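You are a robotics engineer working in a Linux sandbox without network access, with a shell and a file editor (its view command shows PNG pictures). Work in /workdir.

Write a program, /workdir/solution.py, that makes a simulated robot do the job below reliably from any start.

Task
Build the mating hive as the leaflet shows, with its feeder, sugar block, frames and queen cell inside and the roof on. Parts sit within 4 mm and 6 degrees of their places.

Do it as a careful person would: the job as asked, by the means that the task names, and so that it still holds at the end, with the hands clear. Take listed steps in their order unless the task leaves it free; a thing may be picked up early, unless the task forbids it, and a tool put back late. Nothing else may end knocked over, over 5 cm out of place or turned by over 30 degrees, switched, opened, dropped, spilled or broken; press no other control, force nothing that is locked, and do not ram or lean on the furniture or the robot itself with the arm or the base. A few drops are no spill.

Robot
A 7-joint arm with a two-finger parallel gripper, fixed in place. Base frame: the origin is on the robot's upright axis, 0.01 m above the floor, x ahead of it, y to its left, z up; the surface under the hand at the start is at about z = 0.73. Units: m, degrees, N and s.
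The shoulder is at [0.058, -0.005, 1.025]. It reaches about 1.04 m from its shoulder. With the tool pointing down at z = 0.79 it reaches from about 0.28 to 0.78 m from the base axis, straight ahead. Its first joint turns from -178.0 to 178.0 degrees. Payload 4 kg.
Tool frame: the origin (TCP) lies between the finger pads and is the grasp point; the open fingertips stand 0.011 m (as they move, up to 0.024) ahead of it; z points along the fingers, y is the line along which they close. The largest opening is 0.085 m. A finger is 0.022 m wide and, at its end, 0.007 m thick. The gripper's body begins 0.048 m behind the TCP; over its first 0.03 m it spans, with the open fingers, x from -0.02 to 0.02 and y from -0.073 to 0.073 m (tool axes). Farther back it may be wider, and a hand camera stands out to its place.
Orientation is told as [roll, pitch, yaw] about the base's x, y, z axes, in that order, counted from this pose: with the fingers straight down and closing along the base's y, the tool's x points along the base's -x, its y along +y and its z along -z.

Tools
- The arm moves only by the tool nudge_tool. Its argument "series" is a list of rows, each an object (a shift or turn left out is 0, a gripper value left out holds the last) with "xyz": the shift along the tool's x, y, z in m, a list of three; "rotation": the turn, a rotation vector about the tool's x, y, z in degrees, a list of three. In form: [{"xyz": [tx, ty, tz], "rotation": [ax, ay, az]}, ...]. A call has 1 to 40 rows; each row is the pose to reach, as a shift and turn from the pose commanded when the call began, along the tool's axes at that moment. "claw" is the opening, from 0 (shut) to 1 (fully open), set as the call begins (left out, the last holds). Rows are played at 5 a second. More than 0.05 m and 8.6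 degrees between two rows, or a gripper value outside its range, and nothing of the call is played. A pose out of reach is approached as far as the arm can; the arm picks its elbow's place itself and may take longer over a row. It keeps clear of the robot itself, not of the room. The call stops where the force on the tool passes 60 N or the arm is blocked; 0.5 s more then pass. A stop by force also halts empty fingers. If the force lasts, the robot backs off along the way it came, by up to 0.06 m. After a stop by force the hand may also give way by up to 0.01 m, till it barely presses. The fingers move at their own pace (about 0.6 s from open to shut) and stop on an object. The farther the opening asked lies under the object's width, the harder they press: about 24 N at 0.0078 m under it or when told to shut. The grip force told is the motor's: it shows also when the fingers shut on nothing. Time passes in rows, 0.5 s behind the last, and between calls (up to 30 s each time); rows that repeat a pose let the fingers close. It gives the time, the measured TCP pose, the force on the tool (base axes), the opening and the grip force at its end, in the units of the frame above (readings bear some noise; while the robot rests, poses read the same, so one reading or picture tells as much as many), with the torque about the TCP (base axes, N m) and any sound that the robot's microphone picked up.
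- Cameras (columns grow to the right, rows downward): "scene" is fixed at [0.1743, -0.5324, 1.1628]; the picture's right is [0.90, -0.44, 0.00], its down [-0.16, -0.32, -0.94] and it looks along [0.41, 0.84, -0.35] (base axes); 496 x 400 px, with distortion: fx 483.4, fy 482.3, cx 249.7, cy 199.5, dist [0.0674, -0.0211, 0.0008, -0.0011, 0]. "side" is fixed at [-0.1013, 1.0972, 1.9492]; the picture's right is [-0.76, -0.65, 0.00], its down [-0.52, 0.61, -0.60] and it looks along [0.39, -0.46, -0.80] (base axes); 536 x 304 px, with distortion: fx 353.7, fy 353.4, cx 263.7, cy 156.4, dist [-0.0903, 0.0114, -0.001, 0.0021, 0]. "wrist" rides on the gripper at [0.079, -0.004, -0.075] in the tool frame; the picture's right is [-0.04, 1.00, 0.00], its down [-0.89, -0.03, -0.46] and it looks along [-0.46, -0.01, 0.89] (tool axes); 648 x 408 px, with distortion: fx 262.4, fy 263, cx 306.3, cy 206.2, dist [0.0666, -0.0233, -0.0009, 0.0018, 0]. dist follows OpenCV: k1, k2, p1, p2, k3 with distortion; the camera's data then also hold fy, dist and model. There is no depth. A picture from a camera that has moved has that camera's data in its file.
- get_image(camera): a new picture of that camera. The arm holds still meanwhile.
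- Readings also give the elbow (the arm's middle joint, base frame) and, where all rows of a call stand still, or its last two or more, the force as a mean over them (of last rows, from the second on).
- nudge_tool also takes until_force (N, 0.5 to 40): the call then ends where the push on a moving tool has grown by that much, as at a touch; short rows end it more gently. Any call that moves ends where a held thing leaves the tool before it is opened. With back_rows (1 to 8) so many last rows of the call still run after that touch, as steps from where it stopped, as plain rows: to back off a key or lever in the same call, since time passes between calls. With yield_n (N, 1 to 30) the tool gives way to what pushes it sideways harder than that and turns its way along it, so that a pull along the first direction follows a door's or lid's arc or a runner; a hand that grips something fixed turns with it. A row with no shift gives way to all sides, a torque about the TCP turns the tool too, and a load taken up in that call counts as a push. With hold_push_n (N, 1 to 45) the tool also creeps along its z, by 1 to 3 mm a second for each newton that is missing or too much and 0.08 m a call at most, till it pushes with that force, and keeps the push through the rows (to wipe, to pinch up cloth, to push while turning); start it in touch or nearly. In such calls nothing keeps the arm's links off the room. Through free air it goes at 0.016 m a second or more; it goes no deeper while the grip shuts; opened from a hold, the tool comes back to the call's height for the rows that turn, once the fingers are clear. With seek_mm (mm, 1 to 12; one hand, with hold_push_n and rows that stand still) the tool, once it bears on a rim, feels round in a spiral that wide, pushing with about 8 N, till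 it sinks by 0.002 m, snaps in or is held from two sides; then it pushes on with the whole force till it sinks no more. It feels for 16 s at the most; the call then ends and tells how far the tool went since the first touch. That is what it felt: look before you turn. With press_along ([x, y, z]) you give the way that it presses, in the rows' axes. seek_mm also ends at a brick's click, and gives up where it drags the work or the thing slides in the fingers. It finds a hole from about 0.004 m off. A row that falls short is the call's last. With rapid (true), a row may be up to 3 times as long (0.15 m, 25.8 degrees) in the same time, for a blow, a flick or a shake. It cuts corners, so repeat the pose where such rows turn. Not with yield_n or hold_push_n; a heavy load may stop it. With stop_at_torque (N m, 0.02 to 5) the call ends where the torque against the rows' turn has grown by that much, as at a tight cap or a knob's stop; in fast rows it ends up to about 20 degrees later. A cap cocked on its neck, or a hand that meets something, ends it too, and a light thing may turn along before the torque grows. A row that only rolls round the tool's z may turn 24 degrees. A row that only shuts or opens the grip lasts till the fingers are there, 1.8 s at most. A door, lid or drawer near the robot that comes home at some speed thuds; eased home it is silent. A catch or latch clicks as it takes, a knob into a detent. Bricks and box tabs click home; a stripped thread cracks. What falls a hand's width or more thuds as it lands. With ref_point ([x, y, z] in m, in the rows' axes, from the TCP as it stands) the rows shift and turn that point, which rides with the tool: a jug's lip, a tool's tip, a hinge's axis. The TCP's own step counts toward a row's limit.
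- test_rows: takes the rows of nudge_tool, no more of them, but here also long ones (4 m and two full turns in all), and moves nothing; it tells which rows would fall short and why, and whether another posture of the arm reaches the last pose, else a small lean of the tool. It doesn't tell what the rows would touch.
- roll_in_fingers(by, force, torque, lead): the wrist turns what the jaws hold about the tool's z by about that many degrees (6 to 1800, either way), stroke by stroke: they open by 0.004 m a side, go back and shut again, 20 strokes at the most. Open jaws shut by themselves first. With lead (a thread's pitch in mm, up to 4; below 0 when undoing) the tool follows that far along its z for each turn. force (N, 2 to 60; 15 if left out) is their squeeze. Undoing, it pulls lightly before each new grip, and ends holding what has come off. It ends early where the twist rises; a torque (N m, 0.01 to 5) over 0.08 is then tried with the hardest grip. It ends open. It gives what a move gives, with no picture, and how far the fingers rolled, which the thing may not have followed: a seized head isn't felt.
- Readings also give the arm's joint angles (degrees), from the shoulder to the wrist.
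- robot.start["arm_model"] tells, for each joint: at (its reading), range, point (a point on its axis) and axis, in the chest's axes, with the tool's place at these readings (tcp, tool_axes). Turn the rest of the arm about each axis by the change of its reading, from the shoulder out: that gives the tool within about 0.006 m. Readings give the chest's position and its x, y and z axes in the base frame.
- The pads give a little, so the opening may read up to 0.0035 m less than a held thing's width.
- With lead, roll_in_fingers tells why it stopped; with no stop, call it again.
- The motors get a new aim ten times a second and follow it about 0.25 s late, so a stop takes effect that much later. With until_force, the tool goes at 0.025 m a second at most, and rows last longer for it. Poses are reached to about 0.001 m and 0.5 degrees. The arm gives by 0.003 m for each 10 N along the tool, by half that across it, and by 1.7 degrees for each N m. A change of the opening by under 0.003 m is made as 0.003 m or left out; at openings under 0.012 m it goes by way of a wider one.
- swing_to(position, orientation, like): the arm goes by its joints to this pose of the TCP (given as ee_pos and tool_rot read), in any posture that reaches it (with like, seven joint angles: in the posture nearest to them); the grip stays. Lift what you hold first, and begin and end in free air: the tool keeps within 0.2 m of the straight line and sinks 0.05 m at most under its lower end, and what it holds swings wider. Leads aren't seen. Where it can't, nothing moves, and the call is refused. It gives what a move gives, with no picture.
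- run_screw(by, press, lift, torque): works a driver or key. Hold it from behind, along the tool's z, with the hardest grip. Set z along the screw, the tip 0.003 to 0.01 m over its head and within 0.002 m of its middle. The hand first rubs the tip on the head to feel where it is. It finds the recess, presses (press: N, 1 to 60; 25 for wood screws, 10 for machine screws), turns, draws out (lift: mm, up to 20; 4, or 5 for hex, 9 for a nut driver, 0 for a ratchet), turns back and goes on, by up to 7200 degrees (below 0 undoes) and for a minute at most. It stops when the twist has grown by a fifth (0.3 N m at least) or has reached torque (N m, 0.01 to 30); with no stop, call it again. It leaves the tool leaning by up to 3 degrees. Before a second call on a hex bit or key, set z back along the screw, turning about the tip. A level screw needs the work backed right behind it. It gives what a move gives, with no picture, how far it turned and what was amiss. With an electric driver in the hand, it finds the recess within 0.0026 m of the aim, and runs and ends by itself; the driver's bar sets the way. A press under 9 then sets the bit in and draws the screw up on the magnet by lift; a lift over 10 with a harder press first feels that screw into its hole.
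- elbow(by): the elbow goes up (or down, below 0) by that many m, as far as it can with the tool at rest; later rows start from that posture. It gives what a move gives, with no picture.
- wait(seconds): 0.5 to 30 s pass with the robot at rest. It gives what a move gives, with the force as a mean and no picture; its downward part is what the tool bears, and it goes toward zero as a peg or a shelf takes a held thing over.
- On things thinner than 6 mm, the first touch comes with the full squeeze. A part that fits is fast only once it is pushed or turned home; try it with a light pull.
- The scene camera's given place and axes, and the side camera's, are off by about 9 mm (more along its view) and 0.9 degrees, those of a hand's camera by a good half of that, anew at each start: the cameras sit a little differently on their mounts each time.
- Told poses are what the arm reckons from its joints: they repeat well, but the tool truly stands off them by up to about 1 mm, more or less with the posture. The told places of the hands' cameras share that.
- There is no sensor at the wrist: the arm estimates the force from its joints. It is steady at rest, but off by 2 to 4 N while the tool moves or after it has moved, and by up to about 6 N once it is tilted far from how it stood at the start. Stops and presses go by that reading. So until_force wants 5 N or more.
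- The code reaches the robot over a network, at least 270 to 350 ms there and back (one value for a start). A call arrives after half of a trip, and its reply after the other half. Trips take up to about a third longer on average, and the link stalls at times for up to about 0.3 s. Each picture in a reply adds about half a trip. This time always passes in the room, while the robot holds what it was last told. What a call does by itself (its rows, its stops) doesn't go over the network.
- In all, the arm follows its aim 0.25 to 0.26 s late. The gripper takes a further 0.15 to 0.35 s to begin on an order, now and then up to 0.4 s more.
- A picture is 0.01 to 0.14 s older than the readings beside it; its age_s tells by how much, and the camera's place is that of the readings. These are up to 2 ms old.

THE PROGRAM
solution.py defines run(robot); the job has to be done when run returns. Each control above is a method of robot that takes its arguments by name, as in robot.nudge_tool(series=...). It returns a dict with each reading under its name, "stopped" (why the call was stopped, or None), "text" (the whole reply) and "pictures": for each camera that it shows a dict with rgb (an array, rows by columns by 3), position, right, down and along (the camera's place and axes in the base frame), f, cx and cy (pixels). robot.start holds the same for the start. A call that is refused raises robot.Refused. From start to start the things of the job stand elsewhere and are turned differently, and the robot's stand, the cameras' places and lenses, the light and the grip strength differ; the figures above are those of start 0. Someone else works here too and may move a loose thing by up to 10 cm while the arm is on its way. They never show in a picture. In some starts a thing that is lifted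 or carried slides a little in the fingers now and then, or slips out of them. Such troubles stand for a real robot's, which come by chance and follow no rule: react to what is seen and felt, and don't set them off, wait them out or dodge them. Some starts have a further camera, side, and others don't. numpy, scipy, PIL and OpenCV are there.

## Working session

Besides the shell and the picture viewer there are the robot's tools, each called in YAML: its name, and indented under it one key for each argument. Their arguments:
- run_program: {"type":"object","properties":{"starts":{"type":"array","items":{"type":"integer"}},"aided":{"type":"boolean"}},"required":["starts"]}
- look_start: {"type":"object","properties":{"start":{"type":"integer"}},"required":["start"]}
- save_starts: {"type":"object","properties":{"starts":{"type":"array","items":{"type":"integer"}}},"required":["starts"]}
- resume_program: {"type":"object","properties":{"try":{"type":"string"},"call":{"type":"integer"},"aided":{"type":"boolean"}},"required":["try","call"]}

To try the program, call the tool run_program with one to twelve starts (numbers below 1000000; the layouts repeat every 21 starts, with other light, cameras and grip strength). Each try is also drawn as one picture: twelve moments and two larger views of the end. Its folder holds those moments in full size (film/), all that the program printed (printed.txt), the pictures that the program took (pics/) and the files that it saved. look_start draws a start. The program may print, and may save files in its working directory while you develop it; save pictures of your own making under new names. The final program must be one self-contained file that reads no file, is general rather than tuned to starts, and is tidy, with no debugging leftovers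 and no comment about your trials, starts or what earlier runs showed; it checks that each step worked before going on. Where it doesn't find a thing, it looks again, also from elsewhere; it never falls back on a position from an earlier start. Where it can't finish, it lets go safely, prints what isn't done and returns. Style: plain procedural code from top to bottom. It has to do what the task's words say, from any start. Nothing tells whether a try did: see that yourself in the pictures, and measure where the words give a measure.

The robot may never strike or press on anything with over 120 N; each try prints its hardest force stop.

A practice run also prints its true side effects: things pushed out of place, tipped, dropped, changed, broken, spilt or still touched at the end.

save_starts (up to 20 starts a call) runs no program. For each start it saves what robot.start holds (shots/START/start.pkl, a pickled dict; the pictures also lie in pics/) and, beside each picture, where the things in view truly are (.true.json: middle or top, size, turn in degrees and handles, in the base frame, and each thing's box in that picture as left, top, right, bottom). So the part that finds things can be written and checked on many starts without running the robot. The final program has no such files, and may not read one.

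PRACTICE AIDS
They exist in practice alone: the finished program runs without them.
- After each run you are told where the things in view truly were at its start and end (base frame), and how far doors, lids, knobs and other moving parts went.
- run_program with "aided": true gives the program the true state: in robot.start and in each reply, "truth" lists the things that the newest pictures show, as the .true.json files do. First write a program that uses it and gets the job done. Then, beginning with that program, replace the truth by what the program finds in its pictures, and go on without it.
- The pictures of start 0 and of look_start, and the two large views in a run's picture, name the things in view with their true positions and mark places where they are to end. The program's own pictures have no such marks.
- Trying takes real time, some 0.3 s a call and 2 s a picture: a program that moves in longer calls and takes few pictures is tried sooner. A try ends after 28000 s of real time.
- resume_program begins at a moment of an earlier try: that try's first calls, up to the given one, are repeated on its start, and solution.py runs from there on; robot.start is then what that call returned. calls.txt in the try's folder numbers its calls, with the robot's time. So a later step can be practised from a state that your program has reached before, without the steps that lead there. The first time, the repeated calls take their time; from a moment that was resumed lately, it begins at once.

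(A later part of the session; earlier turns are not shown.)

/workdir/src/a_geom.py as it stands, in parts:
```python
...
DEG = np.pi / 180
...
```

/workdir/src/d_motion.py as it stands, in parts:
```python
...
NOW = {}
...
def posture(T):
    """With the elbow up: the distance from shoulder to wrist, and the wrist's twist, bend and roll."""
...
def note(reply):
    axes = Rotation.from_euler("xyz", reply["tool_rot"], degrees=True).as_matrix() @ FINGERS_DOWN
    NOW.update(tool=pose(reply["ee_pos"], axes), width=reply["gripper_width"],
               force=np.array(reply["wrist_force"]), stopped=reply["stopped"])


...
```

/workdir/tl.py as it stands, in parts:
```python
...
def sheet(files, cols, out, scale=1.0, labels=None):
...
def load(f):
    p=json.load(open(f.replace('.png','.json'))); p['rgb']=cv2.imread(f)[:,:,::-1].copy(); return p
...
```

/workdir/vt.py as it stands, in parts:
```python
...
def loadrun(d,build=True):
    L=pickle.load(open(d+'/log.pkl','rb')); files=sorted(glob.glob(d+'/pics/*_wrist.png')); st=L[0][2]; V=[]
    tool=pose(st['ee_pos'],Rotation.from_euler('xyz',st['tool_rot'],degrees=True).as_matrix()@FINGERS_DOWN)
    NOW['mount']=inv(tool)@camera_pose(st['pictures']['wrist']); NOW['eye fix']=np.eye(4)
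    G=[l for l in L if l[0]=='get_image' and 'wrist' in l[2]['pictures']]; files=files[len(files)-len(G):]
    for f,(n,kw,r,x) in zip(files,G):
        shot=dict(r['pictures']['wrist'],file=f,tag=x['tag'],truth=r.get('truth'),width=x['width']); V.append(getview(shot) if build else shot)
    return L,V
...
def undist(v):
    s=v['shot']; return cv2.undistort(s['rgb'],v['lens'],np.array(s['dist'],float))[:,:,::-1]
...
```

View /workdir/v/lay1.png

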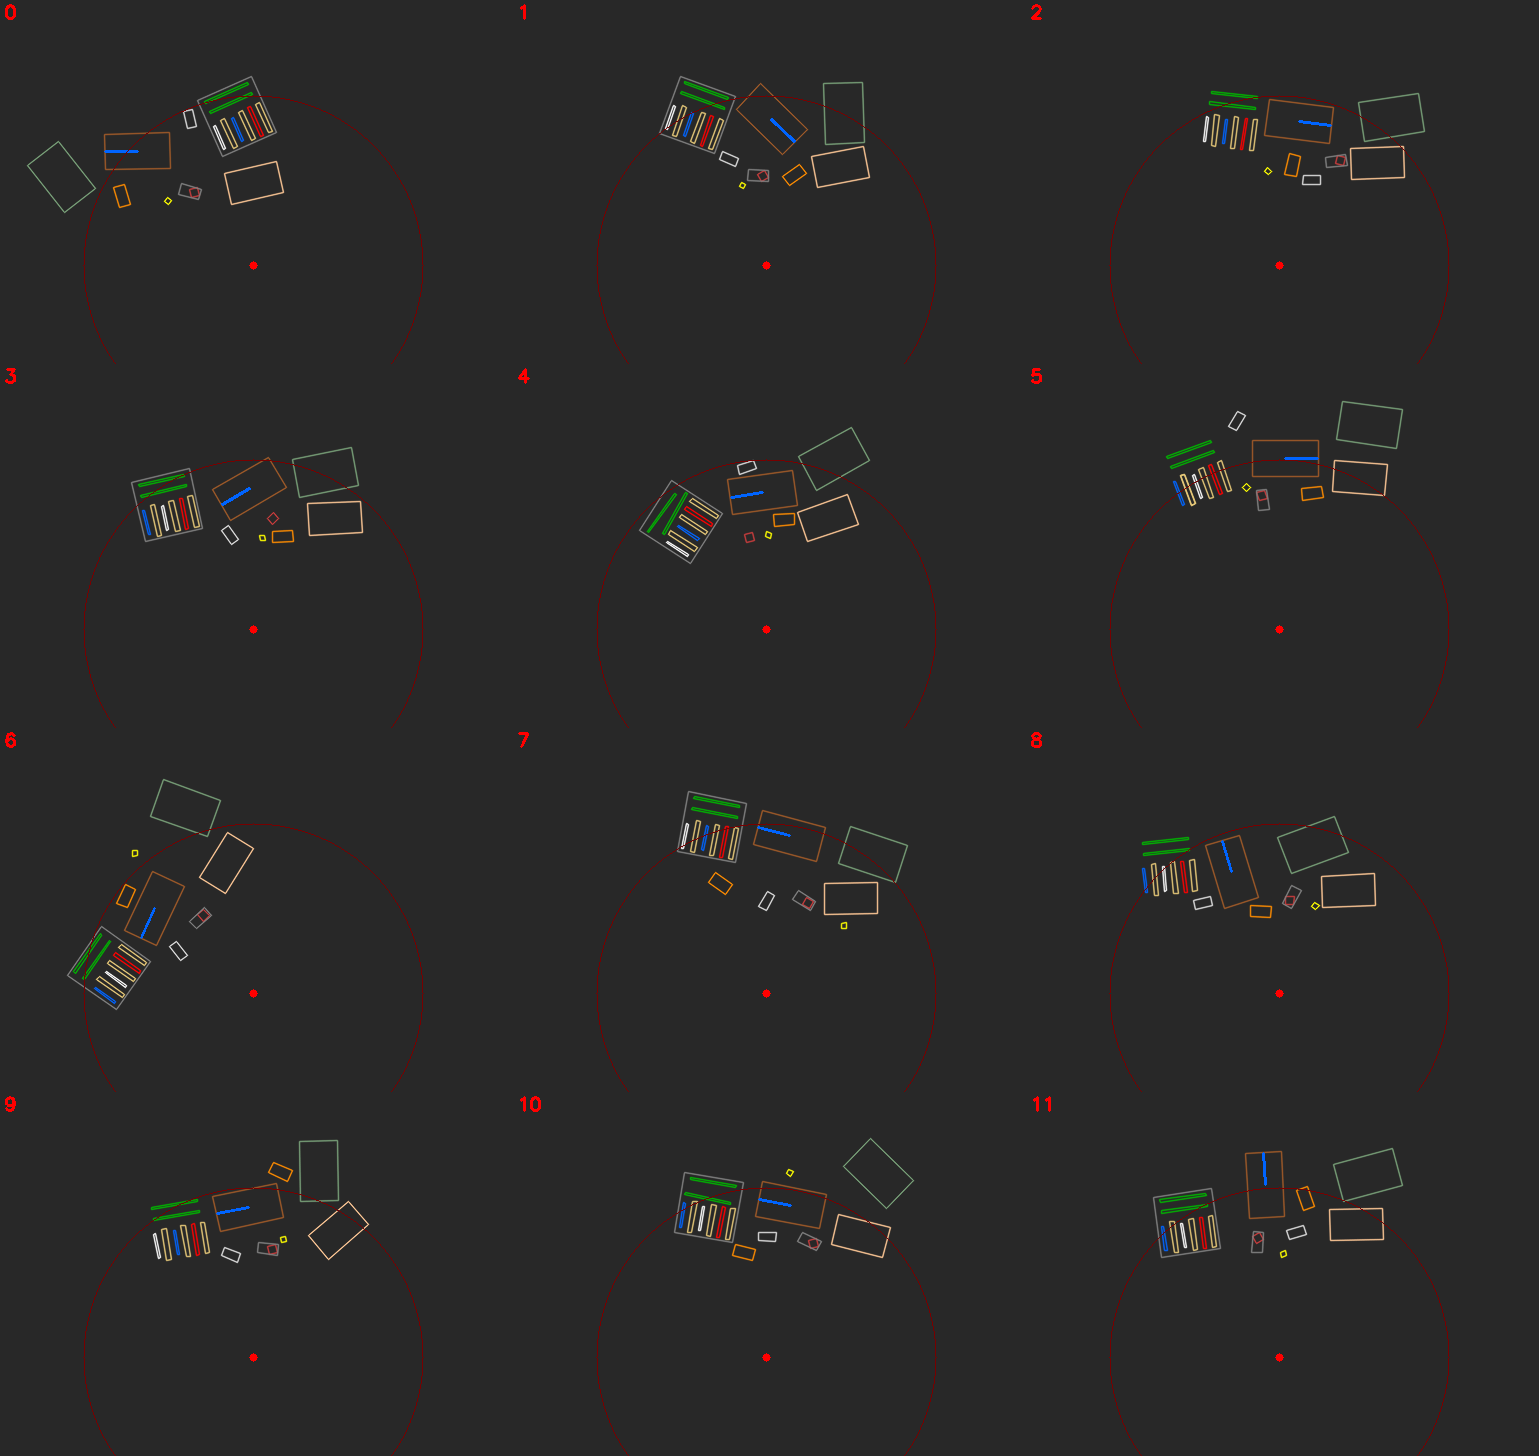

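View /workdir/v/lay2.png

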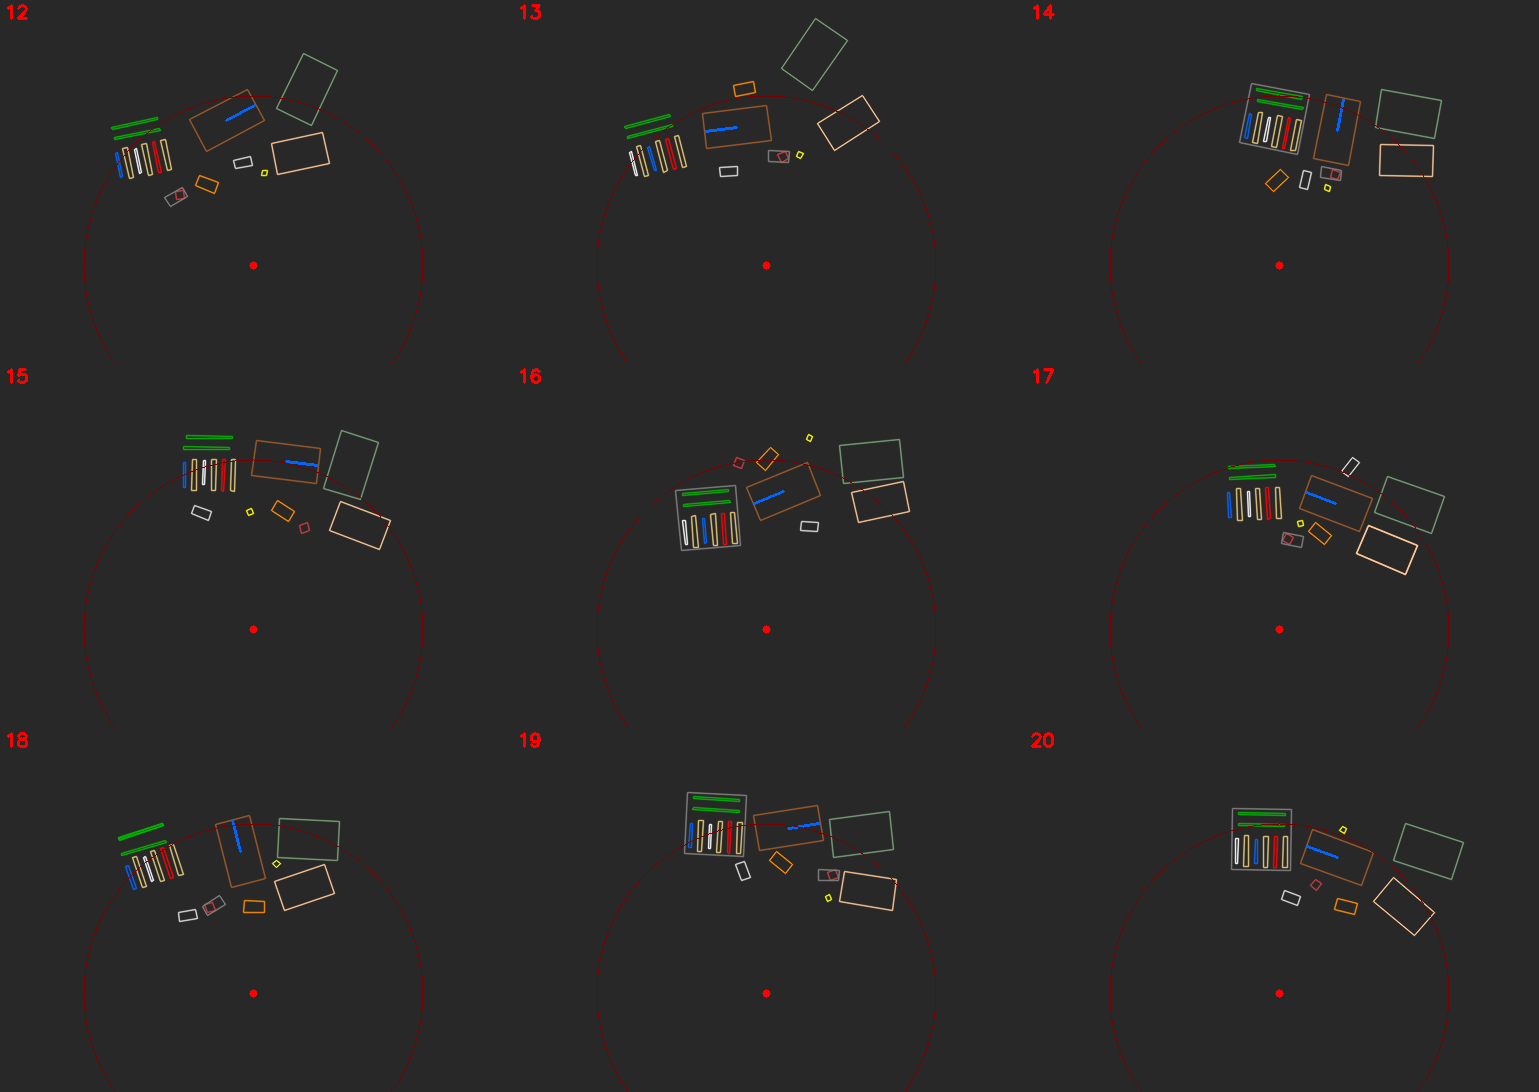

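View /workdir/start0/pics/000_scene.png

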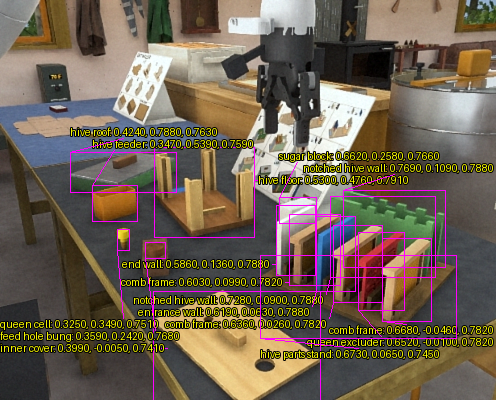

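```bash
cd /workdir; cat ex_lib.py ex1.py ex2.py; cat runs/007_start8/calls.txt | head -70
```

```text
import pickle, json
NOW={}; LOG=[]
np.set_printoptions(precision=2,suppress=True,linewidth=170)
def note(r):
    NOW.update(tool=pose(r['ee_pos'],Rotation.from_euler('xyz',r['tool_rot'],degrees=True).as_matrix()@FINGERS_DOWN),r=r,q=np.radians(r['joint angles'])); return r
def between(A,B,t): return nudged(A,gap(A,B)*t)
def play(robot,P,**kw):
    for k in range(0,len(P),40):
        I=inv(NOW['tool']); rows=[]
        for T in P[k:k+40]:
            D=I@T; rows.append(dict(xyz=D[:3,3].tolist(),rotation=np.degrees(turn_of(D)).tolist()))
        r=note(robot.nudge_tool(series=rows,**kw))
        if r['stopped']: break
    return r
def show(tag,T=None):
    r=NOW['r']; e=gap(T,NOW['tool'])*[1e3,1e3,1e3,57.3,57.3,57.3] if T is not None else r['ee_pos']
    print(tag,'t',r['t'],'err',e,'F',r['wrist_force'],'M',r['moment'],'w',r['gripper_width'],r['grasp_force'],r['stopped'] or '',r.get('sound') or r.get('heard') or '')
def glide(robot,T,step=0.03,turn=6,tag=None,**kw):
    A=NOW['tool']; g=gap(A,T); n=int(max(1,np.ceil(np.linalg.norm(g[:3])/step),np.ceil(np.degrees(np.linalg.norm(g[3:]))/turn)))
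    r=play(robot,[between(A,T,k/n) for k in range(1,n+1)],**kw)
    if tag: show(tag,T)
    return r
def claw(robot,w,tag=None):
    r=note(robot.nudge_tool(series=[{}],claw=float(np.clip(w/0.085,0,1))))
    if tag: show(tag)
def polar(T):
    az=np.arctan2(T[1,3],T[0,3]-0.06); L=spin([0,0,-az])@T[:3,:3]; z=-L[:,2]; ax=np.cross(UP,z); tv=unit(ax)*np.arccos(np.clip(z[2],-1,1))
    roll=yaw_of(pose(axes=spin(-tv)@L@FINGERS_DOWN))%(2*np.pi)
    return np.r_[az,np.hypot(T[1,3],T[0,3]-0.06),T[2,3],tv[:2],roll]
def unpolar(p):
    return pose([0.06+p[1]*np.cos(p[0]),p[1]*np.sin(p[0]),p[2]],spin([0,0,p[0]])@spin([p[3],p[4],0])@spin([0,0,p[5]])@FINGERS_DOWN)
def travel(robot,T,tag=None):
    a,b=polar(NOW['tool']),polar(T); n=int(max(2,np.ceil(np.linalg.norm(NOW['tool'][:3,3]-T[:3,3])/0.02),np.ceil(np.degrees(np.abs(a-b)[[0,3,4,5]].sum())/5)))
    play(robot,[unpolar(a+(b-a)*(1-np.cos(np.pi*k/n))/2) for k in range(1,n+1)])
    if tag: show(tag,T); print('   q',np.degrees(NOW['q']))
def snap(robot,name,cam='wrist'):
    r=robot.get_image(camera=cam); LOG.append(dict(name=name,cam=cam,w=r['pictures'][cam],p=NOW['tool'][:3,3],R=NOW['tool'][:3,:3],truth=r.get('truth'),q=NOW['q'],width=NOW['r']['gripper_width']))
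    return r.get('truth')
def tip(w): return 0.011+np.sqrt(0.0575**2-(0.037-(0.0427-w/2))**2)-0.044
def grasp(top,w,depth,phi,tilt=0,xy=(0,0)):
    R=spin([0,0,np.radians(phi)])@spin([0,np.radians(tilt),0])@FINGERS_DOWN
    return pose(np.r_[xy,top-depth]-R[:,2]*tip(w),R)
def save(): pickle.dump(LOG,open('log.pkl','wb'))
ZT=0.73977
def U(x,y,z,a): return upright([x,y,z],np.radians(a))
HIVE=U(0.54467,0.18974,ZT,-163.4)
def reach(T): return np.linalg.norm(T[:3,3]-0.3095*T[:3,2]-[0.06,0,1.025])
def choose(P,Qs,Gs,lift):
    best=None
    for Q in Qs:
        for c,G in Gs:
            L=[P@G,shifted(P@G,UP*lift[0]),Q@G,shifted(Q@G,UP*lift[1])]
            if max(map(reach,L))>0.722: continue
            j=max(abs(np.degrees(polar(T)[5])-180) for T in L)
            if j>165: continue
            c=c+j/500
            if best is None or c<best[0]: best=(c,Q,G)
    return best[1:]
def safe(T,z):
    T=shifted(T,UP*(z-T[2,3]))
    while reach(T)>0.715: T=shifted(T,-0.005*unit((T[:3,3]-[0.06,0,0])*[1,1,0]))
    return T
def job(robot,name,P,Qs,Gs,w,opening,lift,squeeze=0.008):
    Q,G=choose(P,[HIVE@q for q in Qs],Gs,lift); print('==',name,'grasp',G[:3,3]*1e3,np.degrees(turn_of(G[:3,:3]@FINGERS_DOWN)))
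    glide(robot,safe(NOW['tool'],1.02)); claw(robot,opening)
    travel(robot,safe(P@G,1.02)); glide(robot,shifted(P@G,UP*0.05)); glide(robot,shifted(P@G,UP*0.05),tag='above'); snap(robot,name+' above')
    glide(robot,P@G,step=0.01,tag='down'); glide(robot,P@G); snap(robot,name+' open'); claw(robot,max(w-squeeze,0),'grip'); snap(robot,name+' grip')
    glide(robot,shifted(P@G,UP*lift[0]),step=0.01,tag='lift'); glide(robot,safe(P@G,1.02)); travel(robot,safe(Q@G,1.02))
    H=shifted(Q@G,UP*lift[1]); glide(robot,H,step=0.02,tag='hover'); glide(robot,H,tag='hover'); snap(robot,name+' hover'); snap(robot,name+' hover','scene')
    glide(robot,shifted(Q@G,-UP*0.003),step=0.003,until_force=8,tag='insert'); print(NOW['r']['text'][-330:] if name in('feeder','end') else '')
    note(robot.nudge_tool(series=[{},{},{}])); show('still',Q@G); snap(robot,name+' in')
    claw(robot,w+0.006,'open'); show('opened',Q@G); glide(robot,shifted(NOW['tool'],UP*0.05),step=0.01); t=snap(robot,name+' done')
    for o in t:
        if np.linalg.norm(np.array(o['centre'])[:2]-HIVE[:2,3])<0.13: print('   ',o['name'],(put(inv(HIVE),np.array(o['centre']))*1e3).round(1),o['yaw'],o['tilt'],o['foot_top_z'])
    save()
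def faces(top,w,depth,phis,tilts=(0,),xs=((0,0),)): return [(abs(t)/10+np.linalg.norm(x)*20,grasp(top,w,depth,p,t,x)) for p in phis for t in tilts for x in xs]
def run(robot):
    note(robot.start)
    T=unpolar(np.array([0.1,0.45,0.95,0,0,3.0])); travel(robot,T,'go')
    for d in ([0,0,0,0,0,0],[3e-4,0,0,0,0,0],[3e-4,3e-4,0,0,0,0],[0,0,3e-4,0,0,0],[0,0,0,0,0,0.003],[0,0,0,0.003,0,0],[0,0,0,0,0,0]): glide(robot,nudged(T,np.array(d)),tag='small')
    TI=(0,-10,10,-20,20,-30,30)
    two=lambda x,y,z:[U(x,y,z,0),U(x,y,z,180)]
    job(robot,'feeder',U(0.3964,0.07456,ZT,-3.24),two(0.076,0,0.016),faces(0.058,0.047,0.02,(90,-90)),0.047,0.07,(0.05,0.02))
    job(robot,'sugar',U(0.43082,0.31315,ZT,-165.9),two(0.076,0,0.019),faces(0.072,0.037,0.014,(90,-90)),0.037,0.06,(0.05,0.065))
    job(robot,'end',U(0.53129,0.46989,ZT+0.008,-84.0),two(0.10485,0,0.016),faces(0.1,0.009,0.02,(90,-90),TI),0.009,0.025,(0.11,0.112))
    job(robot,'entrance',U(0.52314,0.54912,ZT+0.008,-83.17),two(-0.10485,0,0.016),faces(0.1,0.009,0.02,(90,-90),TI),0.009,0.025,(0.11,0.112))
    job(robot,'side1',U(0.64253,0.46139,ZT+0.008,96.07),[U(0,0.05995,0.016,0),U(0,-0.05995,0.016,0)][:1],faces(0.1,0.009,0.027,(0,180),TI),0.009,0.025,(0.11,0.112))
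    job(robot,'frame',U(0.54377,0.35081,ZT+0.008,95.97),two(-0.0748,0,0.0281),faces(0.0876,0.018,0.012,(90,-90),TI),0.018,0.03,(0.03,0.1))
AIM={}
def go(robot,P,**kw):
    I=inv(AIM['T']); rows=[]
    for T in P:
        D=I@T; rows.append(dict(xyz=D[:3,3].tolist(),rotation=np.degrees(turn_of(D)).tolist()))
    r=note(robot.nudge_tool(series=rows,**kw)); AIM['T']=P[-1]; return r
def line(robot,T,step=0.03,turn=6):
    A=AIM['T']; g=gap(A,T); n=int(max(1,np.ceil(np.linalg.norm(g[:3])/step),np.ceil(np.degrees(np.linalg.norm(g[3:]))/turn)))
    go(robot,[between(A,T,k/n) for k in range(1,n+1)])
K=np.array([1e3,1e3,1e3,57.3,57.3,57.3])
def rec(tag,T0):
    r=NOW['r']; print('%-8s'%tag,'cmd',gap(T0,AIM['T'])*K,'err',gap(AIM['T'],NOW['tool'])*K,'F',r['wrist_force'],r['moment'])
def run(robot):
    note(robot.start); AIM['T']=NOW['tool']; print(robot.start['text'][-300:])
    T=pose([0.58,0.1,0.97],spin([0,0,1.57])@FINGERS_DOWN); line(robot,T); rec('arrive',T); print(NOW['r']['text'])
    for k in range(3): go(robot,[T]); rec('zero',T)
    go(robot,[T]*8); rec('zero8',T)
    for ax,st in ((0,2e-4),(1,2e-4),(5,0.0015)):
        for k in list(range(1,7))+list(range(5,-4,-1))+[0]:
            go(robot,[nudged(T,np.eye(6)[ax]*st*k)]); rec('ax%d'%ax,T)
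    for k in range(3):
        line(robot,shifted(T,UP*0.03),step=0.01); rec('up',T); line(robot,T,step=0.01); rec('down',T)
    for k in range(2):
        line(robot,shifted(T,UP*0.02),step=0.01)
        for j in range(3,-1,-1): line(robot,shifted(T,UP*0.005*j),step=0.001); rec('slow',T)
    for k in range(4):
        line(robot,nudged(T,np.random.randn(6)*[.01,.01,.01,.03,.03,.03])); line(robot,T); rec('back',T)
        go(robot,[nudged(T,np.array([1,1,1,6,6,6])*0.0015*(1-j/10)*np.cos(j*np.pi+np.arange(6)*0)) for j in range(11)]); rec('dither',T)
1 8.1 s nudge_tool
2 9.1 s nudge_tool
3 10.2 s nudge_tool
4 11.2 s nudge_tool
5 12.3 s nudge_tool
6 13.3 s nudge_tool
7 14.4 s nudge_tool
8 15.4 s nudge_tool
9 16.8 s nudge_tool
10 18.3 s nudge_tool
11 22.7 s nudge_tool
12 24.9 s nudge_tool
13 26.1 s nudge_tool
14 26.4 s get_image
15 28.6 s nudge_tool
16 29.7 s nudge_tool
17 30.0 s get_image
18 32.4 s nudge_tool
19 32.7 s get_image
20 34.7 s nudge_tool
21 36.9 s nudge_tool
22 39.4 s nudge_tool
23 42.4 s nudge_tool
24 43.7 s nudge_tool
25 44.1 s get_image
26 44.6 s get_image
27 46.3 s nudge_tool
28 47.8 s nudge_tool
29 48.1 s get_image
30 50.2 s nudge_tool
31 52.3 s nudge_tool
32 52.6 s get_image
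33 54.4 s nudge_tool
34 55.8 s nudge_tool
35 58.5 s nudge_tool
36 60.3 s nudge_tool
37 61.3 s nudge_tool
38 61.7 s get_image
39 63.9 s nudge_tool
40 64.9 s nudge_tool
41 65.3 s get_image
42 67.5 s nudge_tool
43 67.9 s get_image
44 69.9 s nudge_tool
45 71.9 s nudge_tool
46 74.3 s nudge_tool
47 76.5 s nudge_tool
48 77.5 s nudge_tool
49 77.9 s get_image
50 78.4 s get_image
51 79.9 s nudge_tool
52 81.4 s nudge_tool
53 81.7 s get_image
54 83.3 s nudge_tool
55 85.4 s nudge_tool
56 85.7 s get_image
57 87.5 s nudge_tool
58 88.9 s nudge_tool
59 95.8 s nudge_tool
60 97.4 s nudge_tool
61 98.5 s nudge_tool
62 98.8 s get_image
63 101.0 s nudge_tool
64 102.1 s nudge_tool
65 102.4 s get_image
66 104.0 s nudge_tool
67 104.4 s get_image
68 106.2 s nudge_tool
69 108.1 s nudge_tool
70 114.9 s nudge_tool
```

```bash
cd /workdir; python -c "
exec(open('vt.py').read())
L,V=loadrun('runs/009_start0')
tl.sheet([undist(v) for v in V[:9]],3,'v/a.png')
"
```

```text
(no output)
```

View /workdir/v/a.png

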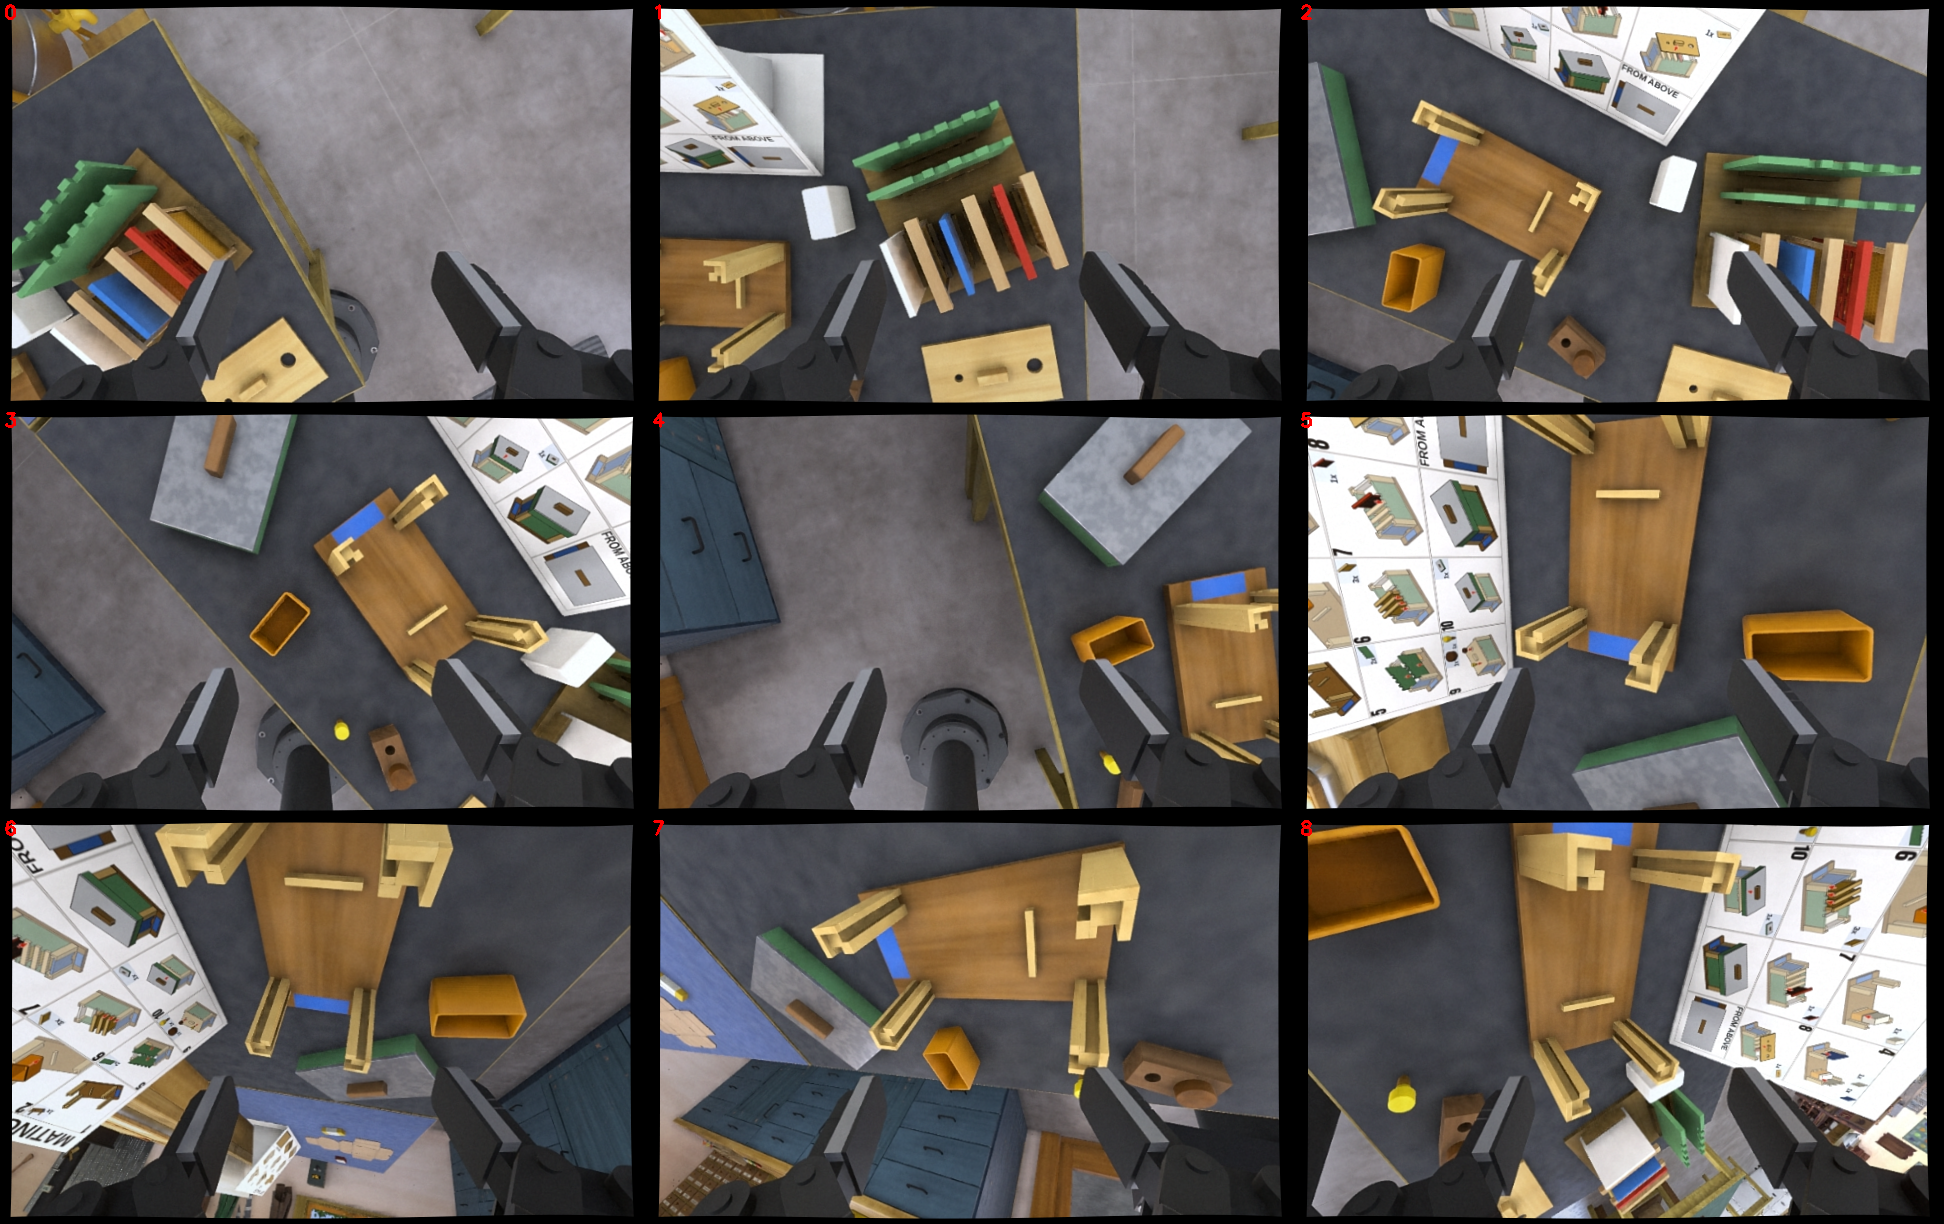

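```bash
cd /workdir; python -c "
exec(open('vt.py').read())
import json
for p in sorted(glob.glob('runs/007_start8/pics/*wrist.png'))[:60]: print(p[-14:],end=' ')
fs=sorted(glob.glob('runs/007_start8/pics/*wrist.png'))
tl.sheet([fs[k] for k in (3,4,9,10,15,16,21,22,27,28,33,34)],3,'v/b.png')
"
```

```text
/000_wrist.png /017_wrist.png /021_wrist.png /023_wrist.png /031_wrist.png /035_wrist.png /039_wrist.png /047_wrist.png /050_wrist.png /053_wrist.png /060_wrist.png /064_wrist.png /068_wrist.png /075_wrist.png /079_wrist.png /081_wrist.png /089_wrist.png /094_wrist.png /097_wrist.png /105_wrist.png /108_wrist.png /111_wrist.png /118_wrist.png /122_wrist.png /125_wrist.png /134_wrist.png /137_wrist.png /140_wrist.png Traceback (most recent call last):
  File "<string>", line 6, in <module>
    tl.sheet([fs[k] for k in (3,4,9,10,15,16,21,22,27,28,33,34)],3,'v/b.png')
              ~~^^^
IndexError: list index out of range
```

```bash
cd /workdir; python -c "
exec(open('vt.py').read())
fs=sorted(glob.glob('runs/007_start8/pics/*wrist.png'))
L=pickle.load(open('runs/007_start8/log.pkl','rb')); N=[l['name'] for l in L if l['cam']=='wrist']; print(N,len(fs))
fs=fs[1:]
ks=[k for k,n in enumerate(N) if n.split()[-1] in ('grip','hover')][:12]
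tl.sheet([fs[k] for k in ks],3,'v/b.png',1,[N[k] for k in ks])
"
```

```text
['feeder above', 'feeder open', 'feeder grip', 'feeder hover', 'feeder in', 'feeder done', 'sugar above', 'sugar open', 'sugar grip', 'sugar hover', 'sugar in', 'sugar done', 'end above', 'end open', 'end grip', 'end hover', 'end in', 'end done', 'entrance above', 'entrance open', 'entrance grip', 'entrance hover', 'entrance in', 'entrance done'] 28
```

View /workdir/v/b.png

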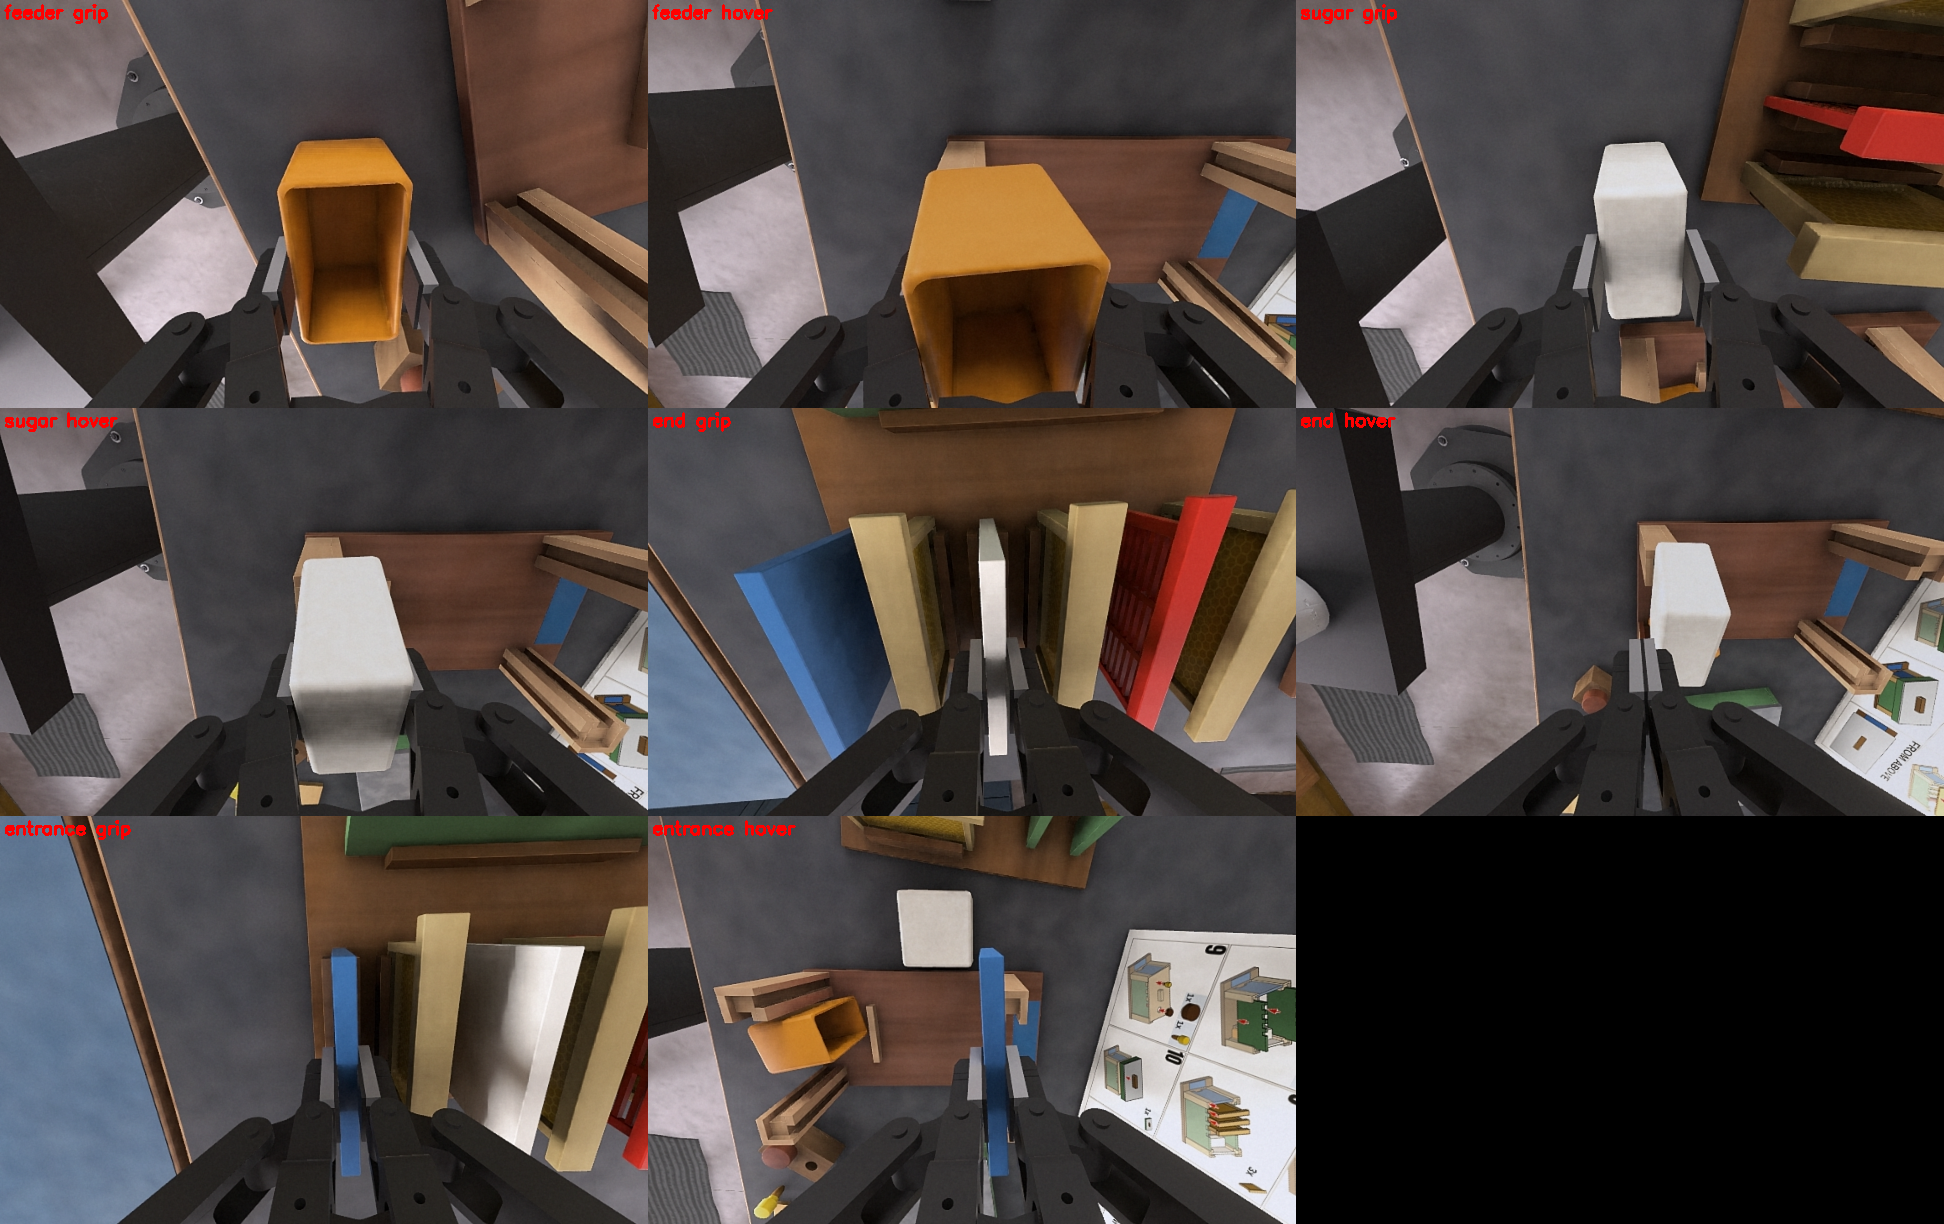

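```bash
cd /workdir; python -c "
exec(open('vt.py').read())
for st in (0,1,3,6):
    L,V=loadrun(f'runs/009_start{st}',False)
    if st==0: print(V[2]['truth'][:2]); print(L[1][2]['text']); print([t for t in V[2]['truth'] if t['name']=='leaflet'])
    for l in L:
        if l[0] in('start','nudge_tool'):
            r=l[2]; note(r); p=posture(NOW['tool']); print(st,np.array(r['joint angles']),'%.3f'%p[0],np.array(p[1:])/DEG)
" | head -70; grep -h -i "reach" runs/009_start2/*.txt | head -3; python -c "
import pickle
L=pickle.load(open('/workdir/runs/009_start2/log.pkl','rb'))
for l in L[:8]: print(l[0],l[2].get('stopped'),l[2].get('joint angles'),l[2]['text'][:0], [x for x in l[2]['text'].split('\n') if 'reach' in x or 'short' in x])
"
```

```text
[{'name': 'hive floor', 'centre': [0.53, 0.476, 0.791], 'size': [0.268, 0.146, 0.122], 'yaw': -89.0, 'tilt': 0, 'foot_top_z': [0.73, 0.852]}, {'name': 'notched hive wall', 'centre': [0.728, 0.09, 0.788], 'size': [0.191, 0.009, 0.1], 'yaw': 114.0, 'tilt': 0, 'foot_top_z': [0.738, 0.838]}]
t: 7.1
ee_pos: [0.6244, -0.2202, 1.0582]
tool_rot: [0.0, 23.8, 159.2]
wrist_force: [1.2, 2.1, 0.2]
moment: [-0.29, 0.24, -0.13]
gripper_width: 0.0852
grasp_force: 0.1
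joint angles: [-27.0, 24.8, -8.5, 77.6, 4.8, 54.0, -2.8]
elbow: [0.2141, -0.084, 1.4068]
joints allow a turn about the tool's z of: [210.0, -210.0]
chest position: [0.0, -0.0001, 1.0247]
chest axes: [[1.0, 0.0, 0.0], [0.0, 1.0, 0.0], [0.0, 0.0, 1.0]]
[{'name': 'leaflet', 'centre': [0.808, 0.5, 0.863], 'size': [0.42, 0.193, 0.265], 'yaw': -89.0, 'tilt': 0, 'foot_top_z': [0.73, 0.995]}]
0 [-20.1  36.6 -55.4  80.6  30.1  78.3 144.1] 0.559 [  0.    71.85 169.01]
0 [-27.   24.8  -8.5  77.6   4.8  54.   -2.8] 0.576 [ 0.32 53.92  0.78]
0 [ -5.3  25.3 -15.5  77.6   9.1  54.   -6. ] 0.575 [ 0.43 53.48  0.8 ]
0 [ 15.8  26.4 -24.   77.3  15.1  54.9 -10.2] 0.576 [ 0.15 53.77  0.32]
0 [ 38.   27.6 -30.4  77.   19.3  55.9 -13. ] 0.576 [ 0.08 53.87  0.65]
0 [ 59.9  29.1 -37.9  76.8  24.6  56.9 -16.7] 0.576 [ 0.02 53.85  0.49]
0 [  69.4   50.1   13.    51.5   15.8   77.6 -149.3] 0.664 [  25.92   79.33 -154.31]
0 [  23.3   28.6  -15.4   95.8  -16.2   32.5 -108.1] 0.497 [ 29.73  35.09 -97.15]
0 [ 14.5  51.5 -31.2  53.9  -1.3  74.6 -40.8] 0.655 [ 26.15  77.69 -27.81]
0 [ 52.2  41.9 -24.8  74.1  49.9  68.7   7. ] 0.588 [33.11 61.02 16.65]
0 [  8.6  61.2 -60.2  47.8  25.7  80.  128.9] 0.669 [ 26.1   80.29 153.26]
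1 [-20.7  18.1 -51.3 100.1  15.1  69.1 145.4] 0.473 [  0.1   67.28 161.14]
1 [ 26.2  28.1 -17.1  73.8  10.7  55.1  -6.9] 0.589 [ 0.62 54.46  0.8 ]
1 [ 5.1 27.5 -8.9 73.9  5.5 54.9 -3.4] 0.590 [ 0.3  54.69  0.5 ]
1 [-16.4  27.1  -1.   74.   -0.3  54.9   1.2] 0.590 [ 0.72 54.76  1.29]
1 [-37.2  27.    7.6  74.2  -5.5  55.2   4.4] 0.590 [ 0.61 54.95  0.8 ]
1 [-59.2  27.1  13.8  74.5  -9.3  55.2   7.2] 0.590 [ 0.18 54.77  0.66]
1 [  28.1   50.9   31.    52.7    0.3   84.7 -139. ] 0.663 [  22.88   87.33 -151.37]
1 [-23.1  39.8   1.   72.3 -28.1  70.6 -46.3] 0.597 [ 27.39  70.39 -46.86]
1 [  7.8  21.4  -5.  107.3  38.1  33.  -17.7] 0.443 [ 35.18  31.95 -15.36]
1 [  9.   52.3 -20.1  48.7  37.2  92.  102.4] 0.670 [ 22.44  88.23 109.19]
1 [-33.9  55.3 -40.4  48.7   8.3  86.1 134.4] 0.668 [ 22.84  88.08 150.25]
3 [ 61.1  17.9  -1.8  89.1   0.5  73.1 117.1] 0.529 [  0.09  73.09 117.53]
3 [ 79.2  20.6  29.   88.3 -12.8  49.8   6.2] 0.535 [ 2.79 48.79 -6.53]
3 [ 58.5  21.6  37.1  88.6 -17.5  50.5  10. ] 0.535 [ 2.72 48.68 -6.38]
3 [ 38.   23.2  46.1  88.8 -23.3  51.9  14.9] 0.536 [ 2.59 48.86 -6.09]
3 [ 15.8  24.7  52.3  88.7 -27.   53.5  17.5] 0.537 [ 2.93 49.25 -6.74]
3 [ -7.4  26.2  57.7  89.1 -31.3  54.4  21.1] 0.535 [ 2.46 48.69 -5.99]
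3 [  38.    63.    68.2   42.5  -32.1   94.8 -125.3] 0.690 [  22.9    92.54 -149.24]
3 [ -9.3  20.2  20.4 120.7 -74.7  46.1   9.1] 0.379 [70.32 38.99  5.68]
3 [ -8.2  40.4  16.6  67.1 -32.6  85.   29.6] 0.617 [22.86 81.63 23.01]
3 [35.6 42.6 25.9 68.   6.5 78.4 10.7] 0.615 [22.9  81.35 -1.02]
3 [-20.4  33.8  -9.7  78.   -9.3  62.9 147.8] 0.574 [ 15.52  63.7  152.33]
6 [ 32.   12.3 -11.2  86.9   2.4  81.  136.7] 0.537 [  0.    80.87 138.96]
6 [ 19.5  29.3  37.5  76.5 -25.1  57.2  18.7] 0.585 [ 0.54 53.84  1.3 ]
6 [ 41.1  27.9  29.2  76.5 -19.4  55.4  14.6] 0.584 [ 0.33 53.46  1.02]
6 [ 62.1  27.1  21.2  76.4 -14.4  54.6  11. ] 0.584 [ 0.66 53.63  1.15]
6 [ 84.3  26.9  15.   75.9 -10.3  54.5   8.3] 0.585 [ 0.52 53.9   1.25]
6 [96.1 27.1 -8.6 75.4  5.4 53.8 -2.9] 0.584 [ 0.19 53.67  0.9 ]
6 [  88.9   43.6   39.3   69.5   -2.3   77.7 -137.7] 0.611 [  22.67   80.84 -155.97]
6 [ 26.1  24.8   5.1 100.7 -39.1  56.1  -1.6] 0.477 [36.85 54.77 -3.73]
6 [ 98.3  14.6  39.4 119.9  17.9  25.5 -79.4] 0.384 [  38.93   30.61 -100.14]
6 [ 80.7  25.    7.5 100.5  33.4  53.    7.3] 0.478 [36.96 54.8   4.13]
6 [ 16.7  43.1 -25.1  67.   -6.7  78.5 144.6] 0.613 [ 22.71  81.41 155.58]
start None [133.3, -43.3, 85.5, 81.3, 44.0, 99.4, 139.4]  []
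nudge_tool None [175.2, -55.0, 91.0, 56.9, 58.9, 107.2, 17.6]  ['out of reach, approached as far as the arm can: row 15 (row 15: joint 1 at its end (1 is at the shoulder); short by 0.011 m and 3.0 degrees)']
get_image None None  []
nudge_tool None [175.2, -55.7, 89.7, 56.0, 61.1, 107.9, 17.3]  ['out of reach, approached as far as the arm can: row 1 (row 1: joint 1 at its end (1 is at the shoulder); short by 0.006 m and 1.0 degrees)']
get_image None None  []
nudge_tool None [175.5, -56.0, 90.2, 54.4, 61.6, 108.1, 18.0]  ['out of reach, approached as far as the arm can: row 1 (row 1: joint 1 at its end (1 is at the shoulder); short by 0.007 m and 1.0 degrees)']
get_image None None  []
nudge_tool None [175.4, -56.1, 90.5, 53.3, 62.1, 107.9, 18.4]  ['out of reach, approached as far as the arm can: row 1 (row 1: joint 1 at its end (1 is at the shoulder); short by 0.007 m and 1.0 degrees)']
```

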